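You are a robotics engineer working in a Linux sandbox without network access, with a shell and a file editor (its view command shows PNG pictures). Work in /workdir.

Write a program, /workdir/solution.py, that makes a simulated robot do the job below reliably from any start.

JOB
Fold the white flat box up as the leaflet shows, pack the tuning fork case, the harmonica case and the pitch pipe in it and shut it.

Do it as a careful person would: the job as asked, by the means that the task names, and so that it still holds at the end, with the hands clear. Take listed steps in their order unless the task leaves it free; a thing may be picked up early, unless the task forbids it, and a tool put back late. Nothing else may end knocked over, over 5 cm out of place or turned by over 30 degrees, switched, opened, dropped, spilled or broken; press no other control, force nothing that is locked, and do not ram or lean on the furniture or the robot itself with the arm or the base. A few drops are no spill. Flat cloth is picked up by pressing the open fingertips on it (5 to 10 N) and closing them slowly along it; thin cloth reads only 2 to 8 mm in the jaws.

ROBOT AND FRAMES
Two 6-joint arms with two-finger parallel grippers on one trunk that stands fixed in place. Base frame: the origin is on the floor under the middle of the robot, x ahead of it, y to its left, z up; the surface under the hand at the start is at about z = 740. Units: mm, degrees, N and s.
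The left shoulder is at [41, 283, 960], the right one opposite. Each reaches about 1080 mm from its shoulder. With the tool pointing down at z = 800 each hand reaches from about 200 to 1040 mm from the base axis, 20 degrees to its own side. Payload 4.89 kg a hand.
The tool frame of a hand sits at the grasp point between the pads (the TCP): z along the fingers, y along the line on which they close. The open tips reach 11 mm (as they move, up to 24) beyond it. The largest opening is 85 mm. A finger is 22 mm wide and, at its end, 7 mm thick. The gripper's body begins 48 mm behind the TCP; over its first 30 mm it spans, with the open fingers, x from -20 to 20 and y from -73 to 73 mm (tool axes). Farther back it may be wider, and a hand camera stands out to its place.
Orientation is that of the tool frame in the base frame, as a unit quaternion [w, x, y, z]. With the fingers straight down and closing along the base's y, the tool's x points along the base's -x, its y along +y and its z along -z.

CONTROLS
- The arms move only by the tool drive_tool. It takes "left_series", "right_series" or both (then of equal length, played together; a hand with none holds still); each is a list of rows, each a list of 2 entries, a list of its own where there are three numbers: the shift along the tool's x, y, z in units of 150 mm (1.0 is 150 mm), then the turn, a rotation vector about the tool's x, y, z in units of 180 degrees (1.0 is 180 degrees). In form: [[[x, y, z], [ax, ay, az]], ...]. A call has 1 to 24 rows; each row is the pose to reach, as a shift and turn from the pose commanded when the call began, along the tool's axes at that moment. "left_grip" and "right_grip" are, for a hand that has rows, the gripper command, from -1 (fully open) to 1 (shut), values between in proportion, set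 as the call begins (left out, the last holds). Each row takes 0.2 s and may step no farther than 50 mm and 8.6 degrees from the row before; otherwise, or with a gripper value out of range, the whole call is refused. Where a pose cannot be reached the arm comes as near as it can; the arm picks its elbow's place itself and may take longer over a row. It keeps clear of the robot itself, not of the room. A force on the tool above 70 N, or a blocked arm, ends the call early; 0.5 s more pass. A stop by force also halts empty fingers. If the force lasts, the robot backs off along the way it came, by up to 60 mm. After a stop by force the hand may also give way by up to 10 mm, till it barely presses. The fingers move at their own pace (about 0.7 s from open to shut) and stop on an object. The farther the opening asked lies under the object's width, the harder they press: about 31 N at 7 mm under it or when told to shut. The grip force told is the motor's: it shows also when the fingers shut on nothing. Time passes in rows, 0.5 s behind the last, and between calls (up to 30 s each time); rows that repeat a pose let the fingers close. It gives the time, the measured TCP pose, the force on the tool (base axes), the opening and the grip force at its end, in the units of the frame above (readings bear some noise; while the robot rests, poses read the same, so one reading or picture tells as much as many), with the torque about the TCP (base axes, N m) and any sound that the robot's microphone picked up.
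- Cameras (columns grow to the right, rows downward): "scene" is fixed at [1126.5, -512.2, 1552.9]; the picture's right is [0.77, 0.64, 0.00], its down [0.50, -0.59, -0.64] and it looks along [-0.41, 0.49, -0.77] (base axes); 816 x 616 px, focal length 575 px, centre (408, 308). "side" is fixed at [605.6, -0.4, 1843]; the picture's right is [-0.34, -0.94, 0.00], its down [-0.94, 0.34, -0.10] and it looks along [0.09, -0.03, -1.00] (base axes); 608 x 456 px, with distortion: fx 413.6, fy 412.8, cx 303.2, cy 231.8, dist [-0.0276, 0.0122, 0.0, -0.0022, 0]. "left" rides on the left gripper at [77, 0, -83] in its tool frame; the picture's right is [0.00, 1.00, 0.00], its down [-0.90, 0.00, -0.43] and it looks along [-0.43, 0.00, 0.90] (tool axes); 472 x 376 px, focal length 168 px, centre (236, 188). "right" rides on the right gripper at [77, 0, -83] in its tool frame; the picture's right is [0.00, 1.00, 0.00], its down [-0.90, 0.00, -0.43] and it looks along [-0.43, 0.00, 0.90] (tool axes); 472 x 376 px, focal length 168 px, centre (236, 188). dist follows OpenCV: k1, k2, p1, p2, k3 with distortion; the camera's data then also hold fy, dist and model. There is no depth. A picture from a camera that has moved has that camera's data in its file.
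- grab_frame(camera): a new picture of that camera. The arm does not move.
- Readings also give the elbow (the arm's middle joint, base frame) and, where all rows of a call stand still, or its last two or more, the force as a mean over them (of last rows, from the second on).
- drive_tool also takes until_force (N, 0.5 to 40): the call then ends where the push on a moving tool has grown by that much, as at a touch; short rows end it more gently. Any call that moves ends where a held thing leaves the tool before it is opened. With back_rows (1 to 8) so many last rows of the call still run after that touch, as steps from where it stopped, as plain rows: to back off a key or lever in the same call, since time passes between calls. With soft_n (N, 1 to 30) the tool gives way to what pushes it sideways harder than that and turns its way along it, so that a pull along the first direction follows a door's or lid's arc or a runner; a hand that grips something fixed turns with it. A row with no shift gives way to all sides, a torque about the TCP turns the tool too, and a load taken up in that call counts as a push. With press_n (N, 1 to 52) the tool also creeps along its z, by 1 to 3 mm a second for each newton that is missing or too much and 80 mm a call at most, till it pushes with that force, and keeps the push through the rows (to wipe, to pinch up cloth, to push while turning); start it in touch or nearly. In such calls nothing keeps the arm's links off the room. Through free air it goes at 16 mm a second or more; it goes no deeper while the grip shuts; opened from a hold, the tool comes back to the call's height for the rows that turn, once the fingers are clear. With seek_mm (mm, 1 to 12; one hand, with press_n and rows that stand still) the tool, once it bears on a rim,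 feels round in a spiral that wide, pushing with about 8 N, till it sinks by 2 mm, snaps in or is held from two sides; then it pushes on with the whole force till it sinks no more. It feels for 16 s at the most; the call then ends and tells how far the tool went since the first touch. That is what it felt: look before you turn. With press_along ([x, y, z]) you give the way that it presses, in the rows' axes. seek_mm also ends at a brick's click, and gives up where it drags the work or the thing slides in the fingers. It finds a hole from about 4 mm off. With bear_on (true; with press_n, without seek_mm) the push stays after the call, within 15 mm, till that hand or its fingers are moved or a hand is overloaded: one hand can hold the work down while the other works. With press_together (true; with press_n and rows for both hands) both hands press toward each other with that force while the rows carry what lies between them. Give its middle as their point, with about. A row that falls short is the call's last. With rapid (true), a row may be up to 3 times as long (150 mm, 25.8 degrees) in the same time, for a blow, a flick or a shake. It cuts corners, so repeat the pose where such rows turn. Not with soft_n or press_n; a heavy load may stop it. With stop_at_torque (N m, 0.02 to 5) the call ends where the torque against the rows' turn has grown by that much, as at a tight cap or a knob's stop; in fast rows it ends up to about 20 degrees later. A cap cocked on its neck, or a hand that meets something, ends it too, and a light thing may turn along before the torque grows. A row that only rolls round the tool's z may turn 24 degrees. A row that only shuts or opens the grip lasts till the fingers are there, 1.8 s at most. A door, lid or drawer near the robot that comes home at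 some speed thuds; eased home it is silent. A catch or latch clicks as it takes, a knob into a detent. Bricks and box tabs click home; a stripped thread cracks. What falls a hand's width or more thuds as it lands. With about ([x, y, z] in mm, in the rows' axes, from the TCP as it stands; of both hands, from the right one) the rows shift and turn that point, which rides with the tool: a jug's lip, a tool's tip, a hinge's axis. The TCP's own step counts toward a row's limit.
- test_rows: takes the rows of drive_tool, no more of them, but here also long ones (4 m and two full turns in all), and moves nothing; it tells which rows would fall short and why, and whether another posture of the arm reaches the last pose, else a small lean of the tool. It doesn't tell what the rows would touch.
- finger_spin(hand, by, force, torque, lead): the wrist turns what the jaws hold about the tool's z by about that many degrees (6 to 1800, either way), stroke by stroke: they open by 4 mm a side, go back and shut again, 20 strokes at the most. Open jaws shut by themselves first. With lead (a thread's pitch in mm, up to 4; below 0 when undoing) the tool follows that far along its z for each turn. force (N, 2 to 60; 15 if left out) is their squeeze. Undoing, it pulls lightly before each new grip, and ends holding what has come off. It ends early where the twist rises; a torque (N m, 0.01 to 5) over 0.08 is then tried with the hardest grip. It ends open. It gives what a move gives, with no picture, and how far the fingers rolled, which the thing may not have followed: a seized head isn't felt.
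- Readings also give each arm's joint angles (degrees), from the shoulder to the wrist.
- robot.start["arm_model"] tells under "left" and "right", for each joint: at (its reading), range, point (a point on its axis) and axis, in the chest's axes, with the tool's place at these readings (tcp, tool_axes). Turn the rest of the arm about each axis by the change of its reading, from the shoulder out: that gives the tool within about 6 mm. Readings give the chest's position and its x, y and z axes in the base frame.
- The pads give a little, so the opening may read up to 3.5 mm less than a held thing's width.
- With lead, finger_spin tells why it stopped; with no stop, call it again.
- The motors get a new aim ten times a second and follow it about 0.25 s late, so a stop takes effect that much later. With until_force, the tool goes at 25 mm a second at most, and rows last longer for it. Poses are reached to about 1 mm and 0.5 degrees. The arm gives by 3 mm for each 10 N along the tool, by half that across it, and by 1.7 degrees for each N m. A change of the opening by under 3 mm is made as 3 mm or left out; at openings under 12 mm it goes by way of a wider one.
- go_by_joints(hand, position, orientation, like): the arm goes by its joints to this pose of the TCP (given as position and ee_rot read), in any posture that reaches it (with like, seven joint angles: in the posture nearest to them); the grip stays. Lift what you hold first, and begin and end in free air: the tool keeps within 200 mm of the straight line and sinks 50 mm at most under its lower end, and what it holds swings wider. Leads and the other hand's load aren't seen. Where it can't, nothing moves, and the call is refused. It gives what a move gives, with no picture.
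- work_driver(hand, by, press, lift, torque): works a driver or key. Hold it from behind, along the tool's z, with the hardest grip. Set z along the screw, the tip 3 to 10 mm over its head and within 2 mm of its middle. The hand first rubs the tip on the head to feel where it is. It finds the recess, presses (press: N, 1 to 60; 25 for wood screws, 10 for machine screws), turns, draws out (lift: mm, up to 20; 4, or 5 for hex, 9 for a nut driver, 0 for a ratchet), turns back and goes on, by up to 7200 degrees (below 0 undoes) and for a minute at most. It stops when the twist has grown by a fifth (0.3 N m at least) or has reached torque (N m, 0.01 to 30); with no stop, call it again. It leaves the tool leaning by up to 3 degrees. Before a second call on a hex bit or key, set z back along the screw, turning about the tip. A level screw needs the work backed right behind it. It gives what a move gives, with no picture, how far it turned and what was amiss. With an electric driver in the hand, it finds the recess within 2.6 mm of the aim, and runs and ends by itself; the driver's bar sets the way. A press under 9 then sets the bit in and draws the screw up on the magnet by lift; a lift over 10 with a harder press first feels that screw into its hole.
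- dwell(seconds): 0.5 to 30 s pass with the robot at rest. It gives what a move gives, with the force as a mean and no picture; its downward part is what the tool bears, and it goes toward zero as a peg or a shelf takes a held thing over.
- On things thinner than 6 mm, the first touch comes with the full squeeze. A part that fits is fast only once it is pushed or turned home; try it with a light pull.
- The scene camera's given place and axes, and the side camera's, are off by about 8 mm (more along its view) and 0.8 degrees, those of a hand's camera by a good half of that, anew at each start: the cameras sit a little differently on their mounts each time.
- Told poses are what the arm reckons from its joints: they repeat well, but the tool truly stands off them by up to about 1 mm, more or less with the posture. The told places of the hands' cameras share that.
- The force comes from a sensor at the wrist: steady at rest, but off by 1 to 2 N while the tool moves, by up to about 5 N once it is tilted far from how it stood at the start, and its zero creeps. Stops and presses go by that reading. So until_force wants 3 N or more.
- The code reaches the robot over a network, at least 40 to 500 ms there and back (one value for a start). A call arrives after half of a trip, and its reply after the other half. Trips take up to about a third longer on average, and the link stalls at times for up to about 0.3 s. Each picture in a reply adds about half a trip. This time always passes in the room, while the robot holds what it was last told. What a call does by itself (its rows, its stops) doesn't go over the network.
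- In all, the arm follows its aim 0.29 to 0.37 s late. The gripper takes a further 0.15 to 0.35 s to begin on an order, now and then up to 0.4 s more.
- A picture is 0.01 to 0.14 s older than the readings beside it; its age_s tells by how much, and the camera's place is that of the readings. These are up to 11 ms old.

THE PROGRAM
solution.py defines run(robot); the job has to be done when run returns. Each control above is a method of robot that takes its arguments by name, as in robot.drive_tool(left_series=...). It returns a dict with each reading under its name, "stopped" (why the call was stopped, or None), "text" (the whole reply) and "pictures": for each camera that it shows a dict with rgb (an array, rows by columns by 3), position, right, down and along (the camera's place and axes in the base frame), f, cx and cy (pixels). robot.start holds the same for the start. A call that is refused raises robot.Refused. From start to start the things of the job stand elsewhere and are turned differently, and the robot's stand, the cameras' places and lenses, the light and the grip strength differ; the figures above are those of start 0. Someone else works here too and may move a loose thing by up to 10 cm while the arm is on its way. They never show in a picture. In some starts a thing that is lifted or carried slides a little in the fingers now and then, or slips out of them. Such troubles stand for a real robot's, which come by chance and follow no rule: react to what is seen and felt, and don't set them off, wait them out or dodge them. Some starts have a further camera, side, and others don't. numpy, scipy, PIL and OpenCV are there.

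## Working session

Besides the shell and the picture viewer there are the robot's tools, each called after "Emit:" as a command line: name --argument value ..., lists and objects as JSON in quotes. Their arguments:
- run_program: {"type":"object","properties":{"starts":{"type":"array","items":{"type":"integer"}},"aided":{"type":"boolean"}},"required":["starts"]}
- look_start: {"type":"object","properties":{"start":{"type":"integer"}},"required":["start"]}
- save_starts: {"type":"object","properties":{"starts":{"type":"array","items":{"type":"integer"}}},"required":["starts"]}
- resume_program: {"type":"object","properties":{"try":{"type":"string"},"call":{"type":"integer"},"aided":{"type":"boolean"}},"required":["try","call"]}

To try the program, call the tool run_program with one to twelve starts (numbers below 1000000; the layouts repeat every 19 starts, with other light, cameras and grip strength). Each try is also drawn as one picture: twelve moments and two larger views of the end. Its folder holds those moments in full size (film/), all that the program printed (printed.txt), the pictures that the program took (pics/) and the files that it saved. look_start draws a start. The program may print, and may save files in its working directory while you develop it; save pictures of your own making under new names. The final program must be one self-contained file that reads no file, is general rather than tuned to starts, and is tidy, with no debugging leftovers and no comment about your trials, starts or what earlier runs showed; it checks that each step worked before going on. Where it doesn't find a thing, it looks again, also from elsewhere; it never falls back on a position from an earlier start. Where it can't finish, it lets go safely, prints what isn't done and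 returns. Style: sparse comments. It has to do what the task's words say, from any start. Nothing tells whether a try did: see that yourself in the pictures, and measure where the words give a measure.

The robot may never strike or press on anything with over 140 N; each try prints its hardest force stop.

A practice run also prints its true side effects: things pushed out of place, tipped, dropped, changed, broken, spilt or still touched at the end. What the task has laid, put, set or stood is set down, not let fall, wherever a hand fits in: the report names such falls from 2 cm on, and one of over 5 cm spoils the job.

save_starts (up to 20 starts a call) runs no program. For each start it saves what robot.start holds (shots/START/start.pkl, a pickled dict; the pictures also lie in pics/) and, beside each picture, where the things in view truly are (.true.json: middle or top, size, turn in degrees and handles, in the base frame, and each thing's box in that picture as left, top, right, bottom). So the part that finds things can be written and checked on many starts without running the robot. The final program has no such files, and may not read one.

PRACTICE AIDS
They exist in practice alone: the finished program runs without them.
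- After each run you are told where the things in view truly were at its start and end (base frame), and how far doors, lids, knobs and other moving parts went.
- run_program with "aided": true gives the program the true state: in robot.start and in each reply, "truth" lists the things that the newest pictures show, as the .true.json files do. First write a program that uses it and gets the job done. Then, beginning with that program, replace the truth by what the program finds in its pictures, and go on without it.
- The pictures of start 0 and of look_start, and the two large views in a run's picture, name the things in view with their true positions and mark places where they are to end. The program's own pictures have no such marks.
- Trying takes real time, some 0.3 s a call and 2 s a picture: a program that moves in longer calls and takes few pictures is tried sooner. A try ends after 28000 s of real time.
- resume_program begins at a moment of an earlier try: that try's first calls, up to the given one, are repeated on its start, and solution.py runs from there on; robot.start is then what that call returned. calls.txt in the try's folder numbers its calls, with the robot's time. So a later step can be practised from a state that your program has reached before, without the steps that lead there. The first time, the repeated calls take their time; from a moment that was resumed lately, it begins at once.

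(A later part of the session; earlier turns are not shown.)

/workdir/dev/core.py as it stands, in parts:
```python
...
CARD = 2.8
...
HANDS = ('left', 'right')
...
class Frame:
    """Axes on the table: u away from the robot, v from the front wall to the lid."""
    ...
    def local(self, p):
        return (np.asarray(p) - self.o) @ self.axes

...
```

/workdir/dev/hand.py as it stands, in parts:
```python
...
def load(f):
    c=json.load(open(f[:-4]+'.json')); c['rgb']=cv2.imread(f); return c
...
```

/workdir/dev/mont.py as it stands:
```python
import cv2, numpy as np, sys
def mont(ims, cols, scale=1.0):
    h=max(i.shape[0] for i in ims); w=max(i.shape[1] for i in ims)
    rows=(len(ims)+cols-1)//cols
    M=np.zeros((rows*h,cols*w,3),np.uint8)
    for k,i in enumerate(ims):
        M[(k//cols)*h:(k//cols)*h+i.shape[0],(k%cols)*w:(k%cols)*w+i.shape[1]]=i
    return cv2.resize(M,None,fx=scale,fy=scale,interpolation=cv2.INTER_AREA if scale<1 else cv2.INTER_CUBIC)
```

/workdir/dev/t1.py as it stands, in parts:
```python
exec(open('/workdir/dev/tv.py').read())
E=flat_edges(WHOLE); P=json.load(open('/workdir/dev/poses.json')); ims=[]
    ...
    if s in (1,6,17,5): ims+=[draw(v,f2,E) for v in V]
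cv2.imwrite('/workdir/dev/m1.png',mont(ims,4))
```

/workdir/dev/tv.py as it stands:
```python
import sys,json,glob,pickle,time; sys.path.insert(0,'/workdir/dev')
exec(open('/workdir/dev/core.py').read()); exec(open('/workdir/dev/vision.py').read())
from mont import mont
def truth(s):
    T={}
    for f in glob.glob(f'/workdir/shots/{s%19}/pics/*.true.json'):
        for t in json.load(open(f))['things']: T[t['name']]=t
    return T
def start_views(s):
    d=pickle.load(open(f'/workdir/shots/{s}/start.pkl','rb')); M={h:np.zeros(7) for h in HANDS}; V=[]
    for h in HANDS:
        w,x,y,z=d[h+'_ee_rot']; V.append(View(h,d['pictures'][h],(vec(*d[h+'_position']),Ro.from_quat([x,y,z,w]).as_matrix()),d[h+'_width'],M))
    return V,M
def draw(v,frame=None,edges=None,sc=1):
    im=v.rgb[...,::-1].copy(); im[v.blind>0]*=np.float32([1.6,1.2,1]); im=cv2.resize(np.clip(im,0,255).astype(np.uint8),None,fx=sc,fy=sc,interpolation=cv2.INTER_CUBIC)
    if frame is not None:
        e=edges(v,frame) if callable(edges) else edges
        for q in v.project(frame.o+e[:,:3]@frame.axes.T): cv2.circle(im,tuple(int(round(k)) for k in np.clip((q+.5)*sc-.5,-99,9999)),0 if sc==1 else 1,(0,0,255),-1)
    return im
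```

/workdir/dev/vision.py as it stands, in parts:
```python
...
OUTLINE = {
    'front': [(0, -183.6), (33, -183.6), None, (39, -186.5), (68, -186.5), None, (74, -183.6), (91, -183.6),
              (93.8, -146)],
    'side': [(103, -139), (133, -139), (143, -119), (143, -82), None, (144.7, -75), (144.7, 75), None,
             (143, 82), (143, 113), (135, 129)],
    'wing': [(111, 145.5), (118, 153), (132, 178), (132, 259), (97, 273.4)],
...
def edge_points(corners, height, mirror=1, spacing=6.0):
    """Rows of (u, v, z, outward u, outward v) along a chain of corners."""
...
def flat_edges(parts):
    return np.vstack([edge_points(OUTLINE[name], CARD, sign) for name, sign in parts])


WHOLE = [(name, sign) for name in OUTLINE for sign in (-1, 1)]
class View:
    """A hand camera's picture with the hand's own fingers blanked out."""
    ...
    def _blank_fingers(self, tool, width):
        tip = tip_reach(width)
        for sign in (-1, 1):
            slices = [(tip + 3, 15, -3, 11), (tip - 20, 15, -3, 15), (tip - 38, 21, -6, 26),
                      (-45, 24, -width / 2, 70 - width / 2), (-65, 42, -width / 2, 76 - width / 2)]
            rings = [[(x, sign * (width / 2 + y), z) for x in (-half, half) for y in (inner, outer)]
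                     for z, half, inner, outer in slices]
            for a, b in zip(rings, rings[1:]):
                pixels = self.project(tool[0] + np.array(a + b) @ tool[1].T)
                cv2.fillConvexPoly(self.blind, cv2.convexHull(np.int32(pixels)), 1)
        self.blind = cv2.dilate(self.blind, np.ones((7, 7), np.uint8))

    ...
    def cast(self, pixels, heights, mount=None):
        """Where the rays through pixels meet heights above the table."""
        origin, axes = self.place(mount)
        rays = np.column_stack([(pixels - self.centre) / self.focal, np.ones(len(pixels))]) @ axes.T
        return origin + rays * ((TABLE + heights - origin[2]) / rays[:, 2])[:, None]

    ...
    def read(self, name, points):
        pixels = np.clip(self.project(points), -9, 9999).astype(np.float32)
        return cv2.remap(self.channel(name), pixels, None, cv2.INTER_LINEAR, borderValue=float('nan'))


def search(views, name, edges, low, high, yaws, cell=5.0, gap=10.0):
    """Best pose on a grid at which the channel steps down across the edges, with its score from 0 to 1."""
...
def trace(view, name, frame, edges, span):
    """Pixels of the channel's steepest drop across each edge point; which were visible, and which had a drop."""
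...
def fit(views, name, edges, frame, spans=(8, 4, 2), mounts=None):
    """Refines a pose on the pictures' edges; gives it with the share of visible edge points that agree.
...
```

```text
truly, parts that move: white flat box right side turns from 90 (shut) to 0 (open) degrees: 0 at the start, 0 to 0 on the way, 0 at the end; white flat box right front ear turns from 90 (shut) to 0 (open) degrees: -0 at the start, -0 to -0 on the way, -0 at the end; white flat box right back ear turns from 90 (shut) to 0 (open) degrees: 0 at the start, 0 to 0 on the way, 0 at the end; white flat box left lid wing turns from 90 (shut) to 0 (open) degrees: 0 at the start, 0 to 0 on the way, 0 at the end; white flat box lid flap turns from 90 (shut) to 0 (open) degrees: 0 at the start, 0 to 0 on the way, 0 at the end; white flat box front wall turns from 90 (shut) to 0 (open) degrees: -0 at the start, -0 to -0 on the way, -0 at the end; white flat box wall top turns from 90 (shut) to 0 (open) degrees: -0 at the start, -0 to -0 on the way, -0 at the end; white flat box lid turns from 90 (shut) to 0 (open) degrees: 0 at the start, 0 to 0 on the way, 0 at the end
['stopped', 'text', 'taken', 'truth', 'pictures'] taken
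tuning fork case 0 False
harmonica case 0 False
pitch pipe 0 False

start 25: the program ran to its end; ended at 20 s after 18 calls; force stops 0; side effects: none; picture: runs/032_start25/film.png
truly, at the start (base frame, mm): white flat box middle [642.0, 105.0, 741.0], turned 4.0 degrees; tuning fork case middle [675.0, 518.0, 750.0], turned -69.0 degrees; white flat box inside top [642.0, 107.0, 743.0], turned 4.0 degrees; harmonica case middle [618.0, -307.0, 752.0], turned -158.0 degrees; pitch pipe middle [906.0, -155.0, 749.0], turned -155.0 degrees; white flat box lid flap middle [622.0, 407.0, 741.0], turned to 0.0 degrees (shut 90.0, open 0.0); white flat box lid middle [628.0, 311.0, 741.0], turned to 0.0 degrees (shut 90.0, open 0.0); white flat box right lid wing middle [738.0, 321.0, 741.0], turned to 0.0 degrees (shut 90.0, open 0.0); white flat box left front ear middle [529.0, -10.0, 741.0], turned to -0.0 degrees (shut 90.0, open 0.0); white flat box inner wall middle [652.0, -54.0, 741.0], turned to 0.0 degrees (shut 90.0, open 0.0); white flat box left lid wing middle [518.0, 307.0, 741.0], turned to 0.0 degrees (shut 90.0, open 0.0); white flat box wall top middle [651.0, -28.0, 741.0], turned to -0.0 degrees (shut 90.0, open 0.0); white flat box back wall middle [635.0, 211.0, 741.0], turned to -0.0 degrees (shut 90.0, open 0.0); white flat box front wall middle [649.0, 0.0, 741.0], turned to -0.0 degrees (shut 90.0, open 0.0); white flat box right back ear middle [755.0, 218.0, 741.0], turned to 0.0 degrees (shut 90.0, open 0.0); white flat box left back ear middle [515.0, 202.0, 741.0], turned to 0.0 degrees (shut 90.0, open 0.0)
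truly, at the end (base frame, mm): white flat box middle [642.0, 105.0, 741.0], turned 4.0 degrees; tuning fork case middle [675.0, 518.0, 750.0], turned -69.0 degrees; white flat box inside top [642.0, 107.0, 743.0], turned 4.0 degrees; harmonica case middle [618.0, -307.0, 752.0], turned -158.0 degrees; pitch pipe middle [906.0, -155.0, 749.0], turned -155.0 degrees; white flat box lid flap middle [622.0, 407.0, 741.0], turned to 0.0 degrees (shut 90.0, open 0.0); white flat box right lid wing middle [738.0, 321.0, 741.0], turned to 0.0 degrees (shut 90.0, open 0.0); white flat box right front ear middle [769.0, 6.0, 741.0], turned to -0.0 degrees (shut 90.0, open 0.0); white flat box lid middle [628.0, 311.0, 741.0], turned to 0.0 degrees (shut 90.0, open 0.0); white flat box left lid wing middle [518.0, 307.0, 741.0], turned to 0.0 degrees (shut 90.0, open 0.0); white flat box inner wall middle [652.0, -54.0, 741.0], turned to 0.0 degrees (shut 90.0, open 0.0); flat box leaflet middle [937.0, 137.0, 873.0], turned -99.0 degrees; white flat box wall top middle [651.0, -28.0, 741.0], turned to -0.0 degrees (shut 90.0, open 0.0); white flat box front wall middle [649.0, 0.0, 741.0], turned to -0.0 degrees (shut 90.0, open 0.0); white flat box right side middle [762.0, 113.0, 741.0], turned to 0.0 degrees (shut 90.0, open 0.0); white flat box back wall middle [635.0, 211.0, 741.0], turned to -0.0 degrees (shut 90.0, open 0.0)
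truly, parts that move: white flat box lid flap turns from 90 (shut) to 0 (open) degrees: 0 at the start, 0 to 0 on the way, 0 at the end; white flat box lid turns from 90 (shut) to 0 (open) degrees: 0 at the start, 0 to 0 on the way, 0 at the end; white flat box right lid wing turns from 90 (shut) to 0 (open) degrees: 0 at the start, 0 to 0 on the way, 0 at the end; white flat box left front ear turns from 90 (shut) to 0 (open) degrees: -0 at the start, -0 to -0 on the way, -0 at the end; white flat box inner wall turns from 90 (shut) to 0 (open) degrees: 0 at the start, 0 to 0 on the way, 0 at the end; white flat box left lid wing turns from 90 (shut) to 0 (open) degrees: 0 at the start, 0 to 0 on the way, 0 at the end; white flat box wall top turns from 90 (shut) to 0 (open) degrees: -0 at the start, -0 to -0 on the way, -0 at the end; white flat box back wall turns from 90 (shut) to 0 (open) degrees: -0 at the start, -0 to -0 on the way, -0 at the end
['stopped', 'text', 'taken', 'truth', 'pictures'] taken
tuning fork case 0 False
harmonica case 0 False
pitch pipe 0 False

start 27: the program ran to its end; ended at 22 s after 18 calls; force stops 0; side effects: none; picture: runs/032_start27/film.png
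truly, at the start (base frame, mm): white flat box middle [752.0, 59.0, 741.0], turned 50.0 degrees; tuning fork case middle [702.0, 476.0, 750.0], turned -24.0 degrees; white flat box inside top [751.0, 60.0, 743.0], turned 50.0 degrees; harmonica case middle [621.0, -311.0, 752.0], turned 69.0 degrees; pitch pipe middle [931.0, -316.0, 749.0], turned 90.0 degrees; white flat box right lid wing middle [662.0, 278.0, 741.0], turned to 0.0 degrees (shut 90.0, open 0.0); white flat box right back ear middle [749.0, 219.0, 741.0], turned to 0.0 degrees (shut 90.0, open 0.0); white flat box lid middle [594.0, 191.0, 741.0], turned to -0.0 degrees (shut 90.0, open 0.0); white flat box lid flap middle [520.0, 253.0, 741.0], turned to 0.0 degrees (shut 90.0, open 0.0); white flat box back wall middle [671.0, 127.0, 741.0], turned to -0.0 degrees (shut 90.0, open 0.0); white flat box right side middle [829.0, 152.0, 741.0], turned to 0.0 degrees (shut 90.0, open 0.0); white flat box left lid wing middle [521.0, 109.0, 741.0], turned to 0.0 degrees (shut 90.0, open 0.0); white flat box left back ear middle [594.0, 34.0, 741.0], turned to 0.0 degrees (shut 90.0, open 0.0); white flat box left side middle [675.0, -33.0, 741.0], turned to 0.0 degrees (shut 90.0, open 0.0); white flat box left front ear middle [757.0, -102.0, 741.0], turned to -0.0 degrees (shut 90.0, open 0.0); white flat box right front ear middle [912.0, 83.0, 741.0], turned to -0.0 degrees (shut 90.0, open 0.0)
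truly, at the end (base frame, mm): white flat box middle [752.0, 59.0, 741.0], turned 50.0 degrees; tuning fork case middle [702.0, 476.0, 750.0], turned -24.0 degrees; white flat box inside top [751.0, 60.0, 743.0], turned 50.0 degrees; harmonica case middle [621.0, -311.0, 752.0], turned 69.0 degrees; pitch pipe middle [931.0, -316.0, 749.0], turned 90.0 degrees; white flat box right lid wing middle [662.0, 278.0, 741.0], turned to 0.0 degrees (shut 90.0, open 0.0); white flat box right back ear middle [749.0, 219.0, 741.0], turned to 0.0 degrees (shut 90.0, open 0.0); white flat box left front ear middle [757.0, -102.0, 741.0], turned to -0.0 degrees (shut 90.0, open 0.0); white flat box inner wall middle [875.0, -43.0, 741.0], turned to -0.0 degrees (shut 90.0, open 0.0); white flat box lid flap middle [520.0, 253.0, 741.0], turned to 0.0 degrees (shut 90.0, open 0.0); white flat box wall top middle [854.0, -26.0, 741.0], turned to -0.0 degrees (shut 90.0, open 0.0); white flat box lid middle [594.0, 191.0, 741.0], turned to -0.0 degrees (shut 90.0, open 0.0); white flat box front wall middle [833.0, -9.0, 741.0], turned to -0.0 degrees (shut 90.0, open 0.0); white flat box right side middle [829.0, 152.0, 741.0], turned to 0.0 degrees (shut 90.0, open 0.0); white flat box back wall middle [671.0, 127.0, 741.0], turned to -0.0 degrees (shut 90.0, open 0.0); white flat box left side middle [675.0, -33.0, 741.0], turned to 0.0 degrees (shut 90.0, open 0.0)
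truly, parts that move: white flat box right lid wing turns from 90 (shut) to 0 (open) degrees: 0 at the start, 0 to 0 on the way, 0 at the end; white flat box right back ear turns from 90 (shut) to 0 (open) degrees: 0 at the start, 0 to 0 on the way, 0 at the end; white flat box lid turns from 90 (shut) to 0 (open) degrees: -0 at the start, -0 to -0 on the way, -0 at the end; white flat box lid flap turns from 90 (shut) to 0 (open) degrees: 0 at the start, 0 to 0 on the way, 0 at the end; white flat box back wall turns from 90 (shut) to 0 (open) degrees: -0 at the start, -0 to -0 on the way, -0 at the end; white flat box right side turns from 90 (shut) to 0 (open) degrees: 0 at the start, 0 to 0 on the way, 0 at the end; white flat box left lid wing turns from 90 (shut) to 0 (open) degrees: 0 at the start, 0 to 0 on the way, 0 at the end; white flat box left back ear turns from 90 (shut) to 0 (open) degrees: 0 at the start, 0 to 0 on the way, 0 at the end
['stopped', 'text', 'taken', 'truth', 'pictures'] taken
tuning fork case 0 False
harmonica case 0 False
pitch pipe 1.3050203763502797 False

start 29: the program ran to its end; ended at 20 s after 18 calls; force stops 0; side effects: none; picture: runs/032_start29/film.png
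truly, at the start (base frame, mm): white flat box middle [649.0, -17.0, 741.0], turned -15.0 degrees; tuning fork case middle [699.0, 382.0, 750.0], turned 119.0 degrees; white flat box inside top [649.0, -15.0, 743.0], turned -15.0 degrees; harmonica case middle [569.0, -386.0, 752.0], turned -131.0 degrees; pitch pipe middle [712.0, -326.0, 749.0], turned 158.0 degrees; white flat box left lid wing middle [597.0, 214.0, 741.0], turned to 0.0 degrees (shut 90.0, open 0.0); white flat box left back ear middle [560.0, 117.0, 741.0], turned to 0.0 degrees (shut 90.0, open 0.0); white flat box lid middle [703.0, 183.0, 741.0], turned to 0.0 degrees (shut 90.0, open 0.0); white flat box back wall middle [676.0, 86.0, 741.0], turned to -0.0 degrees (shut 90.0, open 0.0); white flat box lid flap middle [728.0, 275.0, 741.0], turned to 0.0 degrees (shut 90.0, open 0.0); white flat box left side middle [532.0, 15.0, 741.0], turned to 0.0 degrees (shut 90.0, open 0.0); white flat box inner wall middle [607.0, -171.0, 741.0], turned to 0.0 degrees (shut 90.0, open 0.0); white flat box right lid wing middle [810.0, 157.0, 741.0], turned to 0.0 degrees (shut 90.0, open 0.0); white flat box wall top middle [614.0, -145.0, 741.0], turned to -0.0 degrees (shut 90.0, open 0.0); white flat box right back ear middle [792.0, 54.0, 741.0], turned to 0.0 degrees (shut 90.0, open 0.0); white flat box right front ear middle [737.0, -152.0, 741.0], turned to -0.0 degrees (shut 90.0, open 0.0)
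truly, at the end (base frame, mm): white flat box middle [649.0, -17.0, 741.0], turned -15.0 degrees; tuning fork case middle [699.0, 382.0, 750.0], turned 119.0 degrees; white flat box inside top [649.0, -15.0, 743.0], turned -15.0 degrees; harmonica case middle [569.0, -386.0, 752.0], turned -131.0 degrees; pitch pipe middle [712.0, -326.0, 749.0], turned 158.0 degrees; white flat box lid flap middle [728.0, 275.0, 741.0], turned to 0.0 degrees (shut 90.0, open 0.0); white flat box right front ear middle [737.0, -152.0, 741.0], turned to -0.0 degrees (shut 90.0, open 0.0); white flat box inner wall middle [607.0, -171.0, 741.0], turned to 0.0 degrees (shut 90.0, open 0.0); white flat box left lid wing middle [597.0, 214.0, 741.0], turned to 0.0 degrees (shut 90.0, open 0.0); white flat box lid middle [703.0, 183.0, 741.0], turned to 0.0 degrees (shut 90.0, open 0.0); white flat box wall top middle [614.0, -145.0, 741.0], turned to -0.0 degrees (shut 90.0, open 0.0); white flat box front wall middle [621.0, -119.0, 741.0], turned to -0.0 degrees (shut 90.0, open 0.0); white flat box right lid wing middle [810.0, 157.0, 741.0], turned to 0.0 degrees (shut 90.0, open 0.0); white flat box right side middle [765.0, -48.0, 741.0], turned to 0.0 degrees (shut 90.0, open 0.0); white flat box back wall middle [676.0, 86.0, 741.0], turned to -0.0 degrees (shut 90.0, open 0.0); white flat box left back ear middle [560.0, 117.0, 741.0], turned to 0.0 degrees (shut 90.0, open 0.0)
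truly, parts that move: white flat box left lid wing turns from 90 (shut) to 0 (open) degrees: 0 at the start, 0 to 0 on the way, 0 at the end; white flat box left back ear turns from 90 (shut) to 0 (open) degrees: 0 at the start, 0 to 0 on the way, 0 at the end; white flat box lid turns from 90 (shut) to 0 (open) degrees: 0 at the start, 0 to 0 on the way, 0 at the end; white flat box back wall turns from 90 (shut) to 0 (open) degrees: -0 at the start, -0 to -0 on the way, -0 at the end; white flat box lid flap turns from 90 (shut) to 0 (open) degrees: 0 at the start, 0 to 0 on the way, 0 at the end; white flat box left side turns from 90 (shut) to 0 (open) degrees: 0 at the start, 0 to 0 on the way, 0 at the end; white flat box inner wall turns from 90 (shut) to 0 (open) degrees: 0 at the start, 0 to 0 on the way, 0 at the end; white flat box right lid wing turns from 90 (shut) to 0 (open) degrees: 0 at the start, 0 to 0 on the way, 0 at the end
['stopped', 'text', 'taken', 'truth', 'pictures'] taken
tuning fork case 0 False
harmonica case 0 False
pitch pipe 0 False

start 33: the program ran to its end; ended at 20 s after 18 calls; force stops 0; side effects: none; picture: runs/032_start33/film.png
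truly, at the start (base frame, mm): white flat box middle [728.0, -148.0, 741.0], turned 33.0 degrees; tuning fork case middle [697.0, 410.0, 750.0], turned -81.0 degrees; white flat box inside top [727.0, -146.0, 743.0], turned 33.0 degrees; harmonica case middle [692.0, -453.0, 752.0], turned -82.0 degrees; pitch pipe middle [859.0, -472.0, 749.0], turned 59.0 degrees; white flat box lid flap middle [563.0, 106.0, 741.0], turned to 0.0 degrees (shut 90.0, open 0.0); white flat box right lid wing middle [706.0, 88.0, 741.0], turned to 0.0 degrees (shut 90.0, open 0.0); white flat box lid middle [615.0, 25.0, 741.0], turned to 0.0 degrees (shut 90.0, open 0.0); white flat box right back ear middle [772.0, 6.0, 741.0], turned to 0.0 degrees (shut 90.0, open 0.0); white flat box left lid wing middle [521.0, -32.0, 741.0], turned to 0.0 degrees (shut 90.0, open 0.0); white flat box back wall middle [670.0, -59.0, 741.0], turned to -0.0 degrees (shut 90.0, open 0.0); white flat box left front ear middle [685.0, -304.0, 741.0], turned to -0.0 degrees (shut 90.0, open 0.0); white flat box left back ear middle [570.0, -125.0, 741.0], turned to 0.0 degrees (shut 90.0, open 0.0); white flat box left side middle [627.0, -214.0, 741.0], turned to 0.0 degrees (shut 90.0, open 0.0); white flat box right side middle [829.0, -82.0, 741.0], turned to 0.0 degrees (shut 90.0, open 0.0); white flat box inner wall middle [815.0, -282.0, 741.0], turned to -0.0 degrees (shut 90.0, open 0.0)
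truly, at the end (base frame, mm): white flat box middle [728.0, -148.0, 741.0], turned 33.0 degrees; tuning fork case middle [697.0, 410.0, 750.0], turned -81.0 degrees; white flat box inside top [727.0, -146.0, 743.0], turned 33.0 degrees; harmonica case middle [692.0, -453.0, 752.0], turned -82.0 degrees; pitch pipe middle [859.0, -472.0, 749.0], turned 59.0 degrees; white flat box inner wall middle [815.0, -282.0, 741.0], turned to -0.0 degrees (shut 90.0, open 0.0); white flat box wall top middle [801.0, -259.0, 741.0], turned to -0.0 degrees (shut 90.0, open 0.0); white flat box left front ear middle [685.0, -304.0, 741.0], turned to -0.0 degrees (shut 90.0, open 0.0); white flat box front wall middle [786.0, -236.0, 741.0], turned to -0.0 degrees (shut 90.0, open 0.0); white flat box right front ear middle [888.0, -172.0, 741.0], turned to -0.0 degrees (shut 90.0, open 0.0); white flat box right lid wing middle [706.0, 88.0, 741.0], turned to 0.0 degrees (shut 90.0, open 0.0); white flat box lid flap middle [563.0, 106.0, 741.0], turned to 0.0 degrees (shut 90.0, open 0.0); white flat box left side middle [627.0, -214.0, 741.0], turned to 0.0 degrees (shut 90.0, open 0.0); white flat box right side middle [829.0, -82.0, 741.0], turned to 0.0 degrees (shut 90.0, open 0.0); white flat box lid middle [615.0, 25.0, 741.0], turned to 0.0 degrees (shut 90.0, open 0.0); white flat box right back ear middle [772.0, 6.0, 741.0], turned to 0.0 degrees (shut 90.0, open 0.0)
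truly, parts that move: white flat box lid flap turns from 90 (shut) to 0 (open) degrees: 0 at the start, 0 to 0 on the way, 0 at the end; white flat box right lid wing turns from 90 (shut) to 0 (open) degrees: 0 at the start, 0 to 0 on the way, 0 at the end; white flat box lid turns from 90 (shut) to 0 (open) degrees: 0 at the start, 0 to 0 on the way, 0 at the end; white flat box right back ear turns from 90 (shut) to 0 (open) degrees: 0 at the start, 0 to 0 on the way, 0 at the end; white flat box left lid wing turns from 90 (shut) to 0 (open) degrees: 0 at the start, 0 to 0 on the way, 0 at the end; white flat box back wall turns from 90 (shut) to 0 (open) degrees: -0 at the start, -0 to -0 on the way, -0 at the end; white flat box left front ear turns from 90 (shut) to 0 (open) degrees: -0 at the start, -0 to -0 on the way, -0 at the end; white flat box left back ear turns from 90 (shut) to 0 (open) degrees: 0 at the start, 0 to 0 on the way, 0 at the end
['stopped', 'text', 'taken', 'truth', 'pictures'] taken
tuning fork case 0 False
harmonica case 0 False
pitch pipe 0 False

start 35: the program ran to its end; ended at 20 s after 18 calls; force stops 0; side effects: none; picture: runs/032_start35/film.png
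truly, at the start (base frame, mm): white flat box middle [692.0, 88.0, 741.0], turned -158.0 degrees; tuning fork case middle [834.0, 394.0, 750.0], turned 114.0 degrees; white flat box inside top [693.0, 87.0, 743.0], turned -158.0 degrees; harmonica case middle [972.0, -353.0, 752.0], turned -104.0 degrees; pitch pipe middle [803.0, -354.0, 749.0], turned 147.0 degrees; white flat box right lid wing middle [670.0, -147.0, 741.0], turned to 0.0 degrees (shut 90.0, open 0.0); white flat box right front ear middle [540.0, 142.0, 741.0], turned to -0.0 degrees (shut 90.0, open 0.0); white flat box right back ear middle [621.0, -55.0, 741.0], turned to 0.0 degrees (shut 90.0, open 0.0); white flat box wall top middle [641.0, 212.0, 741.0], turned to -0.0 degrees (shut 90.0, open 0.0); white flat box inner wall middle [631.0, 236.0, 741.0], turned to 0.0 degrees (shut 90.0, open 0.0); white flat box front wall middle [652.0, 186.0, 741.0], turned to -0.0 degrees (shut 90.0, open 0.0); white flat box lid flap middle [807.0, -191.0, 741.0], turned to 0.0 degrees (shut 90.0, open 0.0); white flat box lid middle [771.0, -102.0, 741.0], turned to 0.0 degrees (shut 90.0, open 0.0); white flat box right side middle [580.0, 42.0, 741.0], turned to 0.0 degrees (shut 90.0, open 0.0); white flat box back wall middle [732.0, -9.0, 741.0], turned to -0.0 degrees (shut 90.0, open 0.0); white flat box left front ear middle [762.0, 234.0, 741.0], turned to -0.0 degrees (shut 90.0, open 0.0)
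truly, at the end (base frame, mm): white flat box middle [692.0, 88.0, 741.0], turned -158.0 degrees; tuning fork case middle [834.0, 394.0, 750.0], turned 114.0 degrees; white flat box inside top [693.0, 87.0, 743.0], turned -158.0 degrees; harmonica case middle [972.0, -353.0, 752.0], turned -104.0 degrees; pitch pipe middle [803.0, -354.0, 749.0], turned 147.0 degrees; white flat box lid flap middle [807.0, -191.0, 741.0], turned to 0.0 degrees (shut 90.0, open 0.0); white flat box left front ear middle [762.0, 234.0, 741.0], turned to -0.0 degrees (shut 90.0, open 0.0); white flat box right lid wing middle [670.0, -147.0, 741.0], turned to 0.0 degrees (shut 90.0, open 0.0); white flat box lid middle [771.0, -102.0, 741.0], turned to 0.0 degrees (shut 90.0, open 0.0); white flat box inner wall middle [631.0, 236.0, 741.0], turned to 0.0 degrees (shut 90.0, open 0.0); white flat box left side middle [804.0, 134.0, 741.0], turned to 0.0 degrees (shut 90.0, open 0.0); white flat box wall top middle [641.0, 212.0, 741.0], turned to -0.0 degrees (shut 90.0, open 0.0); white flat box front wall middle [652.0, 186.0, 741.0], turned to -0.0 degrees (shut 90.0, open 0.0); white flat box left lid wing middle [874.0, -63.0, 741.0], turned to 0.0 degrees (shut 90.0, open 0.0); white flat box right back ear middle [621.0, -55.0, 741.0], turned to 0.0 degrees (shut 90.0, open 0.0); white flat box back wall middle [732.0, -9.0, 741.0], turned to -0.0 degrees (shut 90.0, open 0.0)
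truly, parts that move: white flat box right lid wing turns from 90 (shut) to 0 (open) degrees: 0 at the start, 0 to 0 on the way, 0 at the end; white flat box right front ear turns from 90 (shut) to 0 (open) degrees: -0 at the start, -0 to -0 on the way, -0 at the end; white flat box right back ear turns from 90 (shut) to 0 (open) degrees: 0 at the start, 0 to 0 on the way, 0 at the end; white flat box wall top turns from 90 (shut) to 0 (open) degrees: -0 at the start, -0 to -0 on the way, -0 at the end; white flat box inner wall turns from 90 (shut) to 0 (open) degrees: 0 at the start, 0 to 0 on the way, 0 at the end; white flat box front wall turns from 90 (shut) to 0 (open) degrees: -0 at the start, -0 to -0 on the way, -0 at the end; white flat box lid flap turns from 90 (shut) to 0 (open) degrees: 0 at the start, 0 to 0 on the way, 0 at the end; white flat box lid turns from 90 (shut) to 0 (open) degrees: 0 at the start, 0 to 0 on the way, 0 at the end
['stopped', 'text', 'taken', 'truth', 'pictures'] taken
tuning fork case 0 False
harmonica case 11.308807021488768 False
pitch pipe 0 False

start 36: the program ran to its end; ended at 23 s after 18 calls; force stops 0; side effects: none; picture: runs/032_start36/film.png
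truly, at the start (base frame, mm): white flat box middle [839.0, -138.0, 741.0], turned 30.0 degrees; tuning fork case middle [830.0, 258.0, 750.0], turned 172.0 degrees; white flat box inside top [838.0, -137.0, 743.0], turned 30.0 degrees; harmonica case middle [712.0, -384.0, 752.0], turned 68.0 degrees; pitch pipe middle [805.0, -430.0, 749.0], turned 140.0 degrees; white flat box lid flap middle [688.0, 124.0, 741.0], turned to 0.0 degrees (shut 90.0, open 0.0); white flat box left lid wing middle [638.0, -12.0, 741.0], turned to 0.0 degrees (shut 90.0, open 0.0); white flat box lid middle [736.0, 41.0, 741.0], turned to 0.0 degrees (shut 90.0, open 0.0); white flat box left back ear middle [682.0, -107.0, 741.0], turned to 0.0 degrees (shut 90.0, open 0.0); white flat box right lid wing middle [830.0, 98.0, 741.0], turned to 0.0 degrees (shut 90.0, open 0.0); white flat box back wall middle [786.0, -46.0, 741.0], turned to -0.0 degrees (shut 90.0, open 0.0); white flat box left side middle [734.0, -198.0, 741.0], turned to 0.0 degrees (shut 90.0, open 0.0); white flat box left front ear middle [788.0, -291.0, 741.0], turned to -0.0 degrees (shut 90.0, open 0.0)
truly, at the end (base frame, mm): white flat box middle [839.0, -138.0, 741.0], turned 30.0 degrees; tuning fork case middle [830.0, 258.0, 750.0], turned 172.0 degrees; white flat box inside top [838.0, -137.0, 743.0], turned 30.0 degrees; harmonica case middle [712.0, -384.0, 752.0], turned 68.0 degrees; pitch pipe middle [805.0, -430.0, 749.0], turned 140.0 degrees; white flat box left front ear middle [788.0, -291.0, 741.0], turned to -0.0 degrees (shut 90.0, open 0.0); white flat box right lid wing middle [830.0, 98.0, 741.0], turned to 0.0 degrees (shut 90.0, open 0.0); white flat box inner wall middle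 [918.0, -277.0, 741.0], turned to 0.0 degrees (shut 90.0, open 0.0); white flat box lid flap middle [688.0, 124.0, 741.0], turned to 0.0 degrees (shut 90.0, open 0.0); white flat box wall top middle [905.0, -254.0, 741.0], turned to -0.0 degrees (shut 90.0, open 0.0); white flat box front wall middle [891.0, -230.0, 741.0], turned to -0.0 degrees (shut 90.0, open 0.0); white flat box lid middle [736.0, 41.0, 741.0], turned to 0.0 degrees (shut 90.0, open 0.0); white flat box left side middle [734.0, -198.0, 741.0], turned to 0.0 degrees (shut 90.0, open 0.0); white flat box right back ear middle [890.0, 13.0, 741.0], turned to 0.0 degrees (shut 90.0, open 0.0); white flat box back wall middle [786.0, -46.0, 741.0], turned to -0.0 degrees (shut 90.0, open 0.0); white flat box right front ear middle [997.0, -171.0, 741.0], turned to -0.0 degrees (shut 90.0, open 0.0)
truly, parts that move: white flat box lid flap turns from 90 (shut) to 0 (open) degrees: 0 at the start, 0 to 0 on the way, 0 at the end; white flat box left lid wing turns from 90 (shut) to 0 (open) degrees: 0 at the start, 0 to 0 on the way, 0 at the end; white flat box lid turns from 90 (shut) to 0 (open) degrees: 0 at the start, 0 to 0 on the way, 0 at the end; white flat box left back ear turns from 90 (shut) to 0 (open) degrees: 0 at the start, 0 to 0 on the way, 0 at the end; white flat box right lid wing turns from 90 (shut) to 0 (open) degrees: 0 at the start, 0 to 0 on the way, 0 at the end; white flat box back wall turns from 90 (shut) to 0 (open) degrees: -0 at the start, -0 to -0 on the way, -0 at the end; white flat box left side turns from 90 (shut) to 0 (open) degrees: 0 at the start, 0 to 0 on the way, 0 at the end; white flat box left front ear turns from 90 (shut) to 0 (open) degrees: -0 at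 the start, -0 to -0 on the way, -0 at the end
['stopped', 'text', 'taken', 'truth', 'pictures'] taken
tuning fork case 0 False
harmonica case 0 False
pitch pipe 0 False

start 37: the program ran to its end; ended at 20 s after 18 calls; force stops 0; side effects: none; picture: runs/032_start37/film.png
truly, at the start (base frame, mm): white flat box middle [621.0, 124.0, 741.0], turned -165.0 degrees; tuning fork case middle [794.0, 427.0, 750.0], turned 116.0 degrees; white flat box inside top [622.0, 123.0, 743.0], turned -165.0 degrees; harmonica case middle [620.0, -300.0, 752.0], turned -79.0 degrees; pitch pipe middle [857.0, -231.0, 749.0], turned -31.0 degrees; white flat box wall top middle [587.0, 253.0, 741.0], turned to -0.0 degrees (shut 90.0, open 0.0); white flat box front wall middle [594.0, 227.0, 741.0], turned to -0.0 degrees (shut 90.0, open 0.0); white flat box inner wall middle [580.0, 279.0, 741.0], turned to 0.0 degrees (shut 90.0, open 0.0); white flat box left front ear middle [710.0, 260.0, 741.0], turned to -0.0 degrees (shut 90.0, open 0.0); white flat box right lid wing middle [569.0, -107.0, 741.0], turned to 0.0 degrees (shut 90.0, open 0.0); white flat box left side middle [738.0, 156.0, 741.0], turned to 0.0 degrees (shut 90.0, open 0.0); white flat box lid flap middle [700.0, -167.0, 741.0], turned to 0.0 degrees (shut 90.0, open 0.0); white flat box right front ear middle [477.0, 197.0, 741.0], turned to -0.0 degrees (shut 90.0, open 0.0); white flat box lid middle [675.0, -75.0, 741.0], turned to 0.0 degrees (shut 90.0, open 0.0); white flat box right back ear middle [532.0, -9.0, 741.0], turned to 0.0 degrees (shut 90.0, open 0.0); white flat box right side middle [505.0, 93.0, 741.0], turned to 0.0 degrees (shut 90.0, open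 0.0)
truly, at the end (base frame, mm): white flat box middle [621.0, 124.0, 741.0], turned -165.0 degrees; tuning fork case middle [794.0, 427.0, 750.0], turned 116.0 degrees; white flat box inside top [622.0, 123.0, 743.0], turned -165.0 degrees; harmonica case middle [620.0, -300.0, 752.0], turned -79.0 degrees; pitch pipe middle [857.0, -231.0, 749.0], turned -31.0 degrees; white flat box lid flap middle [700.0, -167.0, 741.0], turned to 0.0 degrees (shut 90.0, open 0.0); white flat box left front ear middle [710.0, 260.0, 741.0], turned to -0.0 degrees (shut 90.0, open 0.0); white flat box left lid wing middle [783.0, -49.0, 741.0], turned to 0.0 degrees (shut 90.0, open 0.0); white flat box lid middle [675.0, -75.0, 741.0], turned to 0.0 degrees (shut 90.0, open 0.0); white flat box inner wall middle [580.0, 279.0, 741.0], turned to 0.0 degrees (shut 90.0, open 0.0); white flat box wall top middle [587.0, 253.0, 741.0], turned to -0.0 degrees (shut 90.0, open 0.0); white flat box left side middle [738.0, 156.0, 741.0], turned to 0.0 degrees (shut 90.0, open 0.0); white flat box front wall middle [594.0, 227.0, 741.0], turned to -0.0 degrees (shut 90.0, open 0.0); white flat box left back ear middle [765.0, 54.0, 741.0], turned to 0.0 degrees (shut 90.0, open 0.0); white flat box right lid wing middle [569.0, -107.0, 741.0], turned to 0.0 degrees (shut 90.0, open 0.0); white flat box back wall middle [649.0, 22.0, 741.0], turned to -0.0 degrees (shut 90.0, open 0.0)
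truly, parts that move: white flat box wall top turns from 90 (shut) to 0 (open) degrees: -0 at the start, -0 to -0 on the way, -0 at the end; white flat box front wall turns from 90 (shut) to 0 (open) degrees: -0 at the start, -0 to -0 on the way, -0 at the end; white flat box inner wall turns from 90 (shut) to 0 (open) degrees: 0 at the start, 0 to 0 on the way, 0 at the end; white flat box left front ear turns from 90 (shut) to 0 (open) degrees: -0 at the start, -0 to -0 on the way, -0 at the end; white flat box right lid wing turns from 90 (shut) to 0 (open) degrees: 0 at the start, 0 to 0 on the way, 0 at the end; white flat box left side turns from 90 (shut) to 0 (open) degrees: 0 at the start, 0 to 0 on the way, 0 at the end; white flat box lid flap turns from 90 (shut) to 0 (open) degrees: 0 at the start, 0 to 0 on the way, 0 at the end; white flat box right front ear turns from 90 (shut) to 0 (open) degrees: -0 at the start, -0 to -0 on the way, -0 at the end
['stopped', 'text', 'taken', 'truth', 'pictures'] taken
tuning fork case 0 False
harmonica case 0 False
pitch pipe 0 False

start 0: the program ran to its end; ended at 20 s after 18 calls; force stops 0; side effects: none; picture: runs/032_start0/film.png
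truly, at the start (base frame, mm): white flat box middle [808.0, -11.0, 741.0], turned 2.0 degrees; tuning fork case middle [805.0, 409.0, 750.0], turned 58.0 degrees; white flat box inside top [808.0, -9.0, 743.0], turned 2.0 degrees; harmonica case middle [864.0, -349.0, 752.0], turned -27.0 degrees; pitch pipe middle [667.0, -214.0, 749.0], turned 57.0 degrees; white flat box left lid wing middle [689.0, 194.0, 741.0], turned to 0.0 degrees (shut 90.0, open 0.0); white flat box left back ear middle [683.0, 89.0, 741.0], turned to 0.0 degrees (shut 90.0, open 0.0); white flat box lid middle [800.0, 195.0, 741.0], turned to 0.0 degrees (shut 90.0, open 0.0); white flat box lid flap middle [796.0, 291.0, 741.0], turned to 0.0 degrees (shut 90.0, open 0.0); white flat box back wall middle [804.0, 95.0, 741.0], turned to -0.0 degrees (shut 90.0, open 0.0); white flat box left front ear middle [692.0, -123.0, 741.0], turned to -0.0 degrees (shut 90.0, open 0.0); white flat box left side middle [688.0, -16.0, 741.0], turned to 0.0 degrees (shut 90.0, open 0.0); white flat box inner wall middle [815.0, -171.0, 741.0], turned to 0.0 degrees (shut 90.0, open 0.0); white flat box wall top middle [814.0, -144.0, 741.0], turned to -0.0 degrees (shut 90.0, open 0.0); white flat box front wall middle [813.0, -117.0, 741.0], turned to -0.0 degrees (shut 90.0, open 0.0); white flat box right lid wing middle [910.0, 203.0, 741.0], turned to 0.0 degrees (shut 90.0, open 0.0)
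truly, at the end (base frame, mm): white flat box middle [808.0, -11.0, 741.0], turned 2.0 degrees; tuning fork case middle [805.0, 409.0, 750.0], turned 58.0 degrees; white flat box inside top [808.0, -9.0, 743.0], turned 2.0 degrees; harmonica case middle [864.0, -349.0, 752.0], turned -27.0 degrees; pitch pipe middle [667.0, -214.0, 749.0], turned 57.0 degrees; white flat box left front ear middle [692.0, -123.0, 741.0], turned to -0.0 degrees (shut 90.0, open 0.0); white flat box lid flap middle [796.0, 291.0, 741.0], turned to 0.0 degrees (shut 90.0, open 0.0); white flat box inner wall middle [815.0, -171.0, 741.0], turned to 0.0 degrees (shut 90.0, open 0.0); white flat box wall top middle [814.0, -144.0, 741.0], turned to -0.0 degrees (shut 90.0, open 0.0); white flat box front wall middle [813.0, -117.0, 741.0], turned to -0.0 degrees (shut 90.0, open 0.0); white flat box left side middle [688.0, -16.0, 741.0], turned to 0.0 degrees (shut 90.0, open 0.0); white flat box lid middle [800.0, 195.0, 741.0], turned to 0.0 degrees (shut 90.0, open 0.0); white flat box right lid wing middle [910.0, 203.0, 741.0], turned to 0.0 degrees (shut 90.0, open 0.0); white flat box left lid wing middle [689.0, 194.0, 741.0], turned to 0.0 degrees (shut 90.0, open 0.0); white flat box right front ear middle [933.0, -113.0, 741.0], turned to -0.0 degrees (shut 90.0, open 0.0); white flat box left back ear middle [683.0, 89.0, 741.0], turned to 0.0 degrees (shut 90.0, open 0.0)
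truly, parts that move: white flat box left lid wing turns from 90 (shut) to 0 (open) degrees: 0 at the start, 0 to 0 on the way, 0 at the end; white flat box left back ear turns from 90 (shut) to 0 (open) degrees: 0 at the start, 0 to 0 on the way, 0 at the end; white flat box lid turns from 90 (shut) to 0 (open) degrees: 0 at the start, 0 to 0 on the way, 0 at the end; white flat box lid flap turns from 90 (shut) to 0 (open) degrees: 0 at the start, 0 to 0 on the way, 0 at the end; white flat box back wall turns from 90 (shut) to 0 (open) degrees: -0 at the start, -0 to -0 on the way, -0 at the end; white flat box left front ear turns from 90 (shut) to 0 (open) degrees: -0 at the start, -0 to -0 on the way, -0 at the end; white flat box left side turns from 90 (shut) to 0 (open) degrees: 0 at the start, 0 to 0 on the way, 0 at the end; white flat box inner wall turns from 90 (shut) to 0 (open) degrees: 0 at the start, 0 to 0 on the way, 0 at the end
['stopped', 'text', 'taken', 'truth', 'pictures'] taken
tuning fork case 0 False
harmonica case 0 False
pitch pipe 0 False

start 7: the program ran to its end; ended at 19 s after 18 calls; force stops 0; side effects: none; picture: runs/032_start7/film.png
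truly, at the start (base frame, mm): white flat box middle [736.0, -9.0, 741.0], turned -14.0 degrees; tuning fork case middle [824.0, 396.0, 750.0], turned 172.0 degrees; white flat box inside top [736.0, -7.0, 743.0], turned -14.0 degrees; harmonica case middle [831.0, -275.0, 752.0], turned 70.0 degrees; pitch pipe middle [659.0, -227.0, 749.0], turned -35.0 degrees; white flat box left back ear middle [644.0, 122.0, 741.0], turned to 0.0 degrees (shut 90.0, open 0.0); white flat box left lid wing middle [678.0, 220.0, 741.0], turned to 0.0 degrees (shut 90.0, open 0.0); white flat box left side middle [618.0, 19.0, 741.0], turned to 0.0 degrees (shut 90.0, open 0.0); white flat box inner wall middle [698.0, -165.0, 741.0], turned to 0.0 degrees (shut 90.0, open 0.0); white flat box back wall middle [761.0, 94.0, 741.0], turned to -0.0 degrees (shut 90.0, open 0.0); white flat box lid middle [784.0, 191.0, 741.0], turned to 0.0 degrees (shut 90.0, open 0.0); white flat box wall top middle [704.0, -138.0, 741.0], turned to -0.0 degrees (shut 90.0, open 0.0); white flat box left front ear middle [593.0, -85.0, 741.0], turned to -0.0 degrees (shut 90.0, open 0.0); white flat box right front ear middle [827.0, -142.0, 741.0], turned to -0.0 degrees (shut 90.0, open 0.0); white flat box front wall middle [711.0, -112.0, 741.0], turned to -0.0 degrees (shut 90.0, open 0.0); white flat box lid flap middle [807.0, 285.0, 741.0], turned to 0.0 degrees (shut 90.0, open 0.0)
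truly, at the end (base frame, mm): white flat box middle [736.0, -9.0, 741.0], turned -14.0 degrees; tuning fork case middle [824.0, 396.0, 750.0], turned 172.0 degrees; white flat box inside top [736.0, -7.0, 743.0], turned -14.0 degrees; harmonica case middle [831.0, -275.0, 752.0], turned 70.0 degrees; pitch pipe middle [659.0, -227.0, 749.0], turned -35.0 degrees; white flat box inner wall middle [698.0, -165.0, 741.0], turned to 0.0 degrees (shut 90.0, open 0.0); white flat box wall top middle [704.0, -138.0, 741.0], turned to -0.0 degrees (shut 90.0, open 0.0); white flat box lid flap middle [807.0, 285.0, 741.0], turned to 0.0 degrees (shut 90.0, open 0.0); white flat box front wall middle [711.0, -112.0, 741.0], turned to -0.0 degrees (shut 90.0, open 0.0); white flat box left front ear middle [593.0, -85.0, 741.0], turned to -0.0 degrees (shut 90.0, open 0.0); white flat box right front ear middle [827.0, -142.0, 741.0], turned to -0.0 degrees (shut 90.0, open 0.0); white flat box lid middle [784.0, 191.0, 741.0], turned to 0.0 degrees (shut 90.0, open 0.0); white flat box left lid wing middle [678.0, 220.0, 741.0], turned to 0.0 degrees (shut 90.0, open 0.0); white flat box right lid wing middle [893.0, 168.0, 741.0], turned to 0.0 degrees (shut 90.0, open 0.0); white flat box left side middle [618.0, 19.0, 741.0], turned to 0.0 degrees (shut 90.0, open 0.0); white flat box right side middle [853.0, -38.0, 741.0], turned to 0.0 degrees (shut 90.0, open 0.0)
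truly, parts that move: white flat box left back ear turns from 90 (shut) to 0 (open) degrees: 0 at the start, 0 to 0 on the way, 0 at the end; white flat box left lid wing turns from 90 (shut) to 0 (open) degrees: 0 at the start, 0 to 0 on the way, 0 at the end; white flat box left side turns from 90 (shut) to 0 (open) degrees: 0 at the start, 0 to 0 on the way, 0 at the end; white flat box inner wall turns from 90 (shut) to 0 (open) degrees: 0 at the start, 0 to 0 on the way, 0 at the end; white flat box back wall turns from 90 (shut) to 0 (open) degrees: -0 at the start, -0 to -0 on the way, -0 at the end; white flat box lid turns from 90 (shut) to 0 (open) degrees: 0 at the start, 0 to 0 on the way, 0 at the end; white flat box wall top turns from 90 (shut) to 0 (open) degrees: -0 at the start, -0 to -0 on the way, -0 at the end; white flat box left front ear turns from 90 (shut) to 0 (open) degrees: -0 at the start, -0 to -0 on the way, -0 at the end
['stopped', 'text', 'taken', 'truth', 'pictures'] taken
tuning fork case 0 False
harmonica case 0 False
pitch pipe 0 False
```

```bash
cd /workdir; python3 - <<'E'
import re
p='dev/vision.py'; t=open(p).read()
t=t.replace("""            slices = [(tip + 3, 15, -3, 11), (tip - 20, 15, -3, 15), (tip - 38, 21, -6, 26),
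                      (-45, 24, -width / 2, 70 - width / 2), (-65, 42, -width / 2, 76 - width / 2)]""","""            slices = [(tip + 1, 13, -1, 9), (tip - 20, 13, -1, 13), (tip - 38, 17, -4, 24),
                      (-48, 21, -width / 2, 68 - width / 2), (-75, 42, -width / 2, 76 - width / 2)]""")
open(p,'w').write(t)
E
cat >> dev/tv.py <<'E'
DATA=[0,7,20,22,24,25,27,29,33,35,36,37]
def data(s,M=None):
    D=pickle.load(open(f'/workdir/runs/032_start{s}/views.pkl','rb')); M=M or {h:np.zeros(7) for h in HANDS}
    V={k:View(*v,M) for k,v in D.items() if isinstance(k,tuple)}
    return D,V,M
E
cat > dev/t2.py <<'E'
exec(open('/workdir/dev/tv.py').read())
E=flat_edges(WHOLE); res=[]; cal={}
for s in DATA:
    D,V,M=data(s); t=time.time(); A=[V['A',h] for h in HANDS]; all_=[V[k,h] for k in ('A','B1','B2','B3') for h in HANDS]
    sc,f=search(A,'light',E[::3],(480,-350),(1000,350),range(-180,180,3))
    f,ag=fit(A,'light',E,f,(14,8),M); f,ag=fit(all_,'light',E,f,(12,8,4,2),M)
    T=Frame(*D['box']); dh=lambda f:(f.heading-T.heading+90)%180-90
    g,ag3=fit([V['B3',h] for h in HANDS],'light',E,f); cal[s]=(M,f.o,f.heading)
    print(s,'%.2f %.2f'%(sc,ag),f.local(T.o)[:2],'%.2f'%dh(f),'B3',f.local(g.o)[:2],'%.2f'%(g.heading-f.heading),M['left'],M['right'],'%.1f'%(time.time()-t))
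    r=[]
    for v in all_[2:]:
        px,vis,good,scale=trace(v,'light',f,E,3); m=((f.local(v.cast(px,E[:,2]))[:,:2]-E[:,:2])*E[:,3:5]).sum(1); r.append(np.where(good&(scale>.5),m,np.nan))
    res.append(np.nanmedian(r,0))
res=np.nanmedian(res,0); i=0
for n,sg in WHOLE:
    e=edge_points(OUTLINE[n],CARD,sg); 
    if sg==1: print(n,' '.join('%.0f,%.0f:%.1f/%.1f'%(a[0],a[1],b,c) for a,b,c in list(zip(e,res[i:i+len(e)],res[i-len(e):i]))[::2]))
    i+=len(e)
pickle.dump(cal,open('/workdir/dev/cal.pkl','wb'))
D,V,M=data(25,cal[25][0]); f=Frame(*cal[25][1:])
cv2.imwrite('/workdir/dev/m1.png',mont([draw(V[k,h],f,E) for h in HANDS for k in ('A','B1','B2','B3')],4))
E
python3 -W ignore dev/t2.py
```

```text
0 0.92 1.00 [ 0.9 -1.5] -0.19 B3 [-0.   0.2] 0.01 [ 0.8  3.5 -3.7  0.  -0.4  0.3  0.4] [ 3.3 -1.5  4.1  0.2 -0.4  0.2  0.1] 0.5
7 0.98 1.00 [-0.8 -0. ] -0.05 B3 [-0.  0.] -0.02 [ 0.3  0.4  1.5  0.  -0.1  0.3  0. ] [ 0.9  2.2  5.8 -0.4  0.1 -0.2  0.1] 0.5
20 0.84 1.00 [-0.9 -0.2] 0.03 B3 [-0.1 -0. ] 0.00 [-0.8 -1.8 10.3  0.4  0.4  0.1  0.2] [ 1.7  9.9 -3.9  0.3  0.1 -0.2  0. ] 0.5
22 0.93 0.99 [ 0.3 -0.1] 0.02 B3 [ 0.1 -0.1] -0.03 [ 0.2 -2.7  4.6  0.5 -0.1 -0.3  0.5] [  0.9   5.6 -12.2   0.    0.2  -0.2   0.3] 0.5
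24 0.96 1.00 [0.6 0.2] 0.05 B3 [0.  0.2] -0.00 [ 1.  -0.7  9.  -0.3 -0.1  0.   0.1] [-0.1  0.9  9.3  0.1  0.5 -0.4  0.3] 0.5
25 0.82 1.00 [-0.4 -0.6] -0.19 B3 [0. 0.] 0.02 [ 5.8  0.6 15.8  0.  -0.2  0.3  0.1] [-0.8 -1.7 -1.4  0.   0.4 -0.5  0. ] 0.5
27 0.89 0.99 [ 0.6 -0.8] 0.15 B3 [ 0.1 -0.1] -0.01 [ -1.8   3.2 -10.3   0.1  -0.   -0.2   0.3] [ 4.  -3.  -6.9 -0.1 -0.1  0.4  0.1] 0.5
29 1.00 1.00 [-0.3 -1.6] 0.05 B3 [-0.   0.1] 0.01 [ 2.6  2.8  1.9 -0.   0.   0.1  0.2] [ 8.4  4.9  8.5  0.   0.  -0.1  0.2] 0.5
33 0.95 0.99 [ 0.4 -0. ] 0.06 B3 [0. 0.] 0.02 [ 0.8 -3.7 -7.1 -0.1  0.4 -0.1  0.1] [-3.1  4.7  2.2 -0.4 -0.   0.1  0.1] 0.5
35 0.94 1.00 [-0.3 -0.7] -0.09 B3 [0. 0.] 0.01 [ 1.6 -2.4 -0.1  0.2  0.   0.2  0.2] [ 0.1  0.7  7.3  0.5 -0.2 -0.1  0.2] 0.5
36 0.88 1.00 [ 0.4 -0.5] 0.04 B3 [ 0.1 -0. ] 0.01 [-0.2  2.3 -2.5  0.1 -0.4 -0.2 -0. ] [ 0.7 -4.8 -0.2  0.3 -0.2  0.1  0. ] 0.5
37 0.94 1.00 [ 1.  -0.5] -0.03 B3 [0. 0.] 0.01 [ 2.7 -4.2  2.3 -0.   0.5 -0.1 -0. ] [ 1.1 -1.6 -0.6  0.5 -0.   0.3  0.1] 0.5
front 3,-184:0.2/0.2 16,-184:0.2/0.2 30,-184:0.2/0.2 50,-186:0.2/0.3 65,-186:0.2/0.3 88,-184:0.2/0.1 92,-174:0.1/0.2 93,-162:0.1/0.0 94,-149:-0.1/-0.1
side 106,-139:0.5/0.3 118,-139:0.5/0.4 130,-139:0.5/0.4 138,-129:0.3/0.2 143,-116:0.2/0.1 143,-104:0.2/0.1 143,-91:0.0/0.1 145,-72:0.3/0.2 145,-60:0.3/0.3 145,-48:0.4/0.2 145,-36:0.3/0.2 145,-24:0.3/0.2 145,-12:0.4/0.3 145,0:0.3/0.2 145,12:0.3/0.1 145,24:0.2/0.1 145,36:0.3/0.2 145,48:0.3/0.2 145,60:0.2/0.1 145,72:0.2/0.1 143,91:0.0/-0.1 143,104:-0.0/-0.0 142,116:0.0/0.0
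wing 113,148:0.2/-0.0 119,156:-0.1/-0.4 127,169:0.2/0.1 132,181:0.4/0.4 132,194:0.4/0.4 132,206:0.3/0.4 132,218:0.4/0.3 132,231:0.4/0.4 132,244:0.5/0.4 132,256:0.5/0.4 123,263:1.0/1.2 112,267:0.8/1.1 100,272:0.7/0.9
flap 85,290:0.2/0.3 82,302:0.1/0.2 78,313:-0.0/0.0 73,322:0.1/0.3 60,322:0.2/0.3 48,322:0.2/0.2 35,322:0.2/0.1 22,322:0.1/0.3 9,322:0.2/0.1
```

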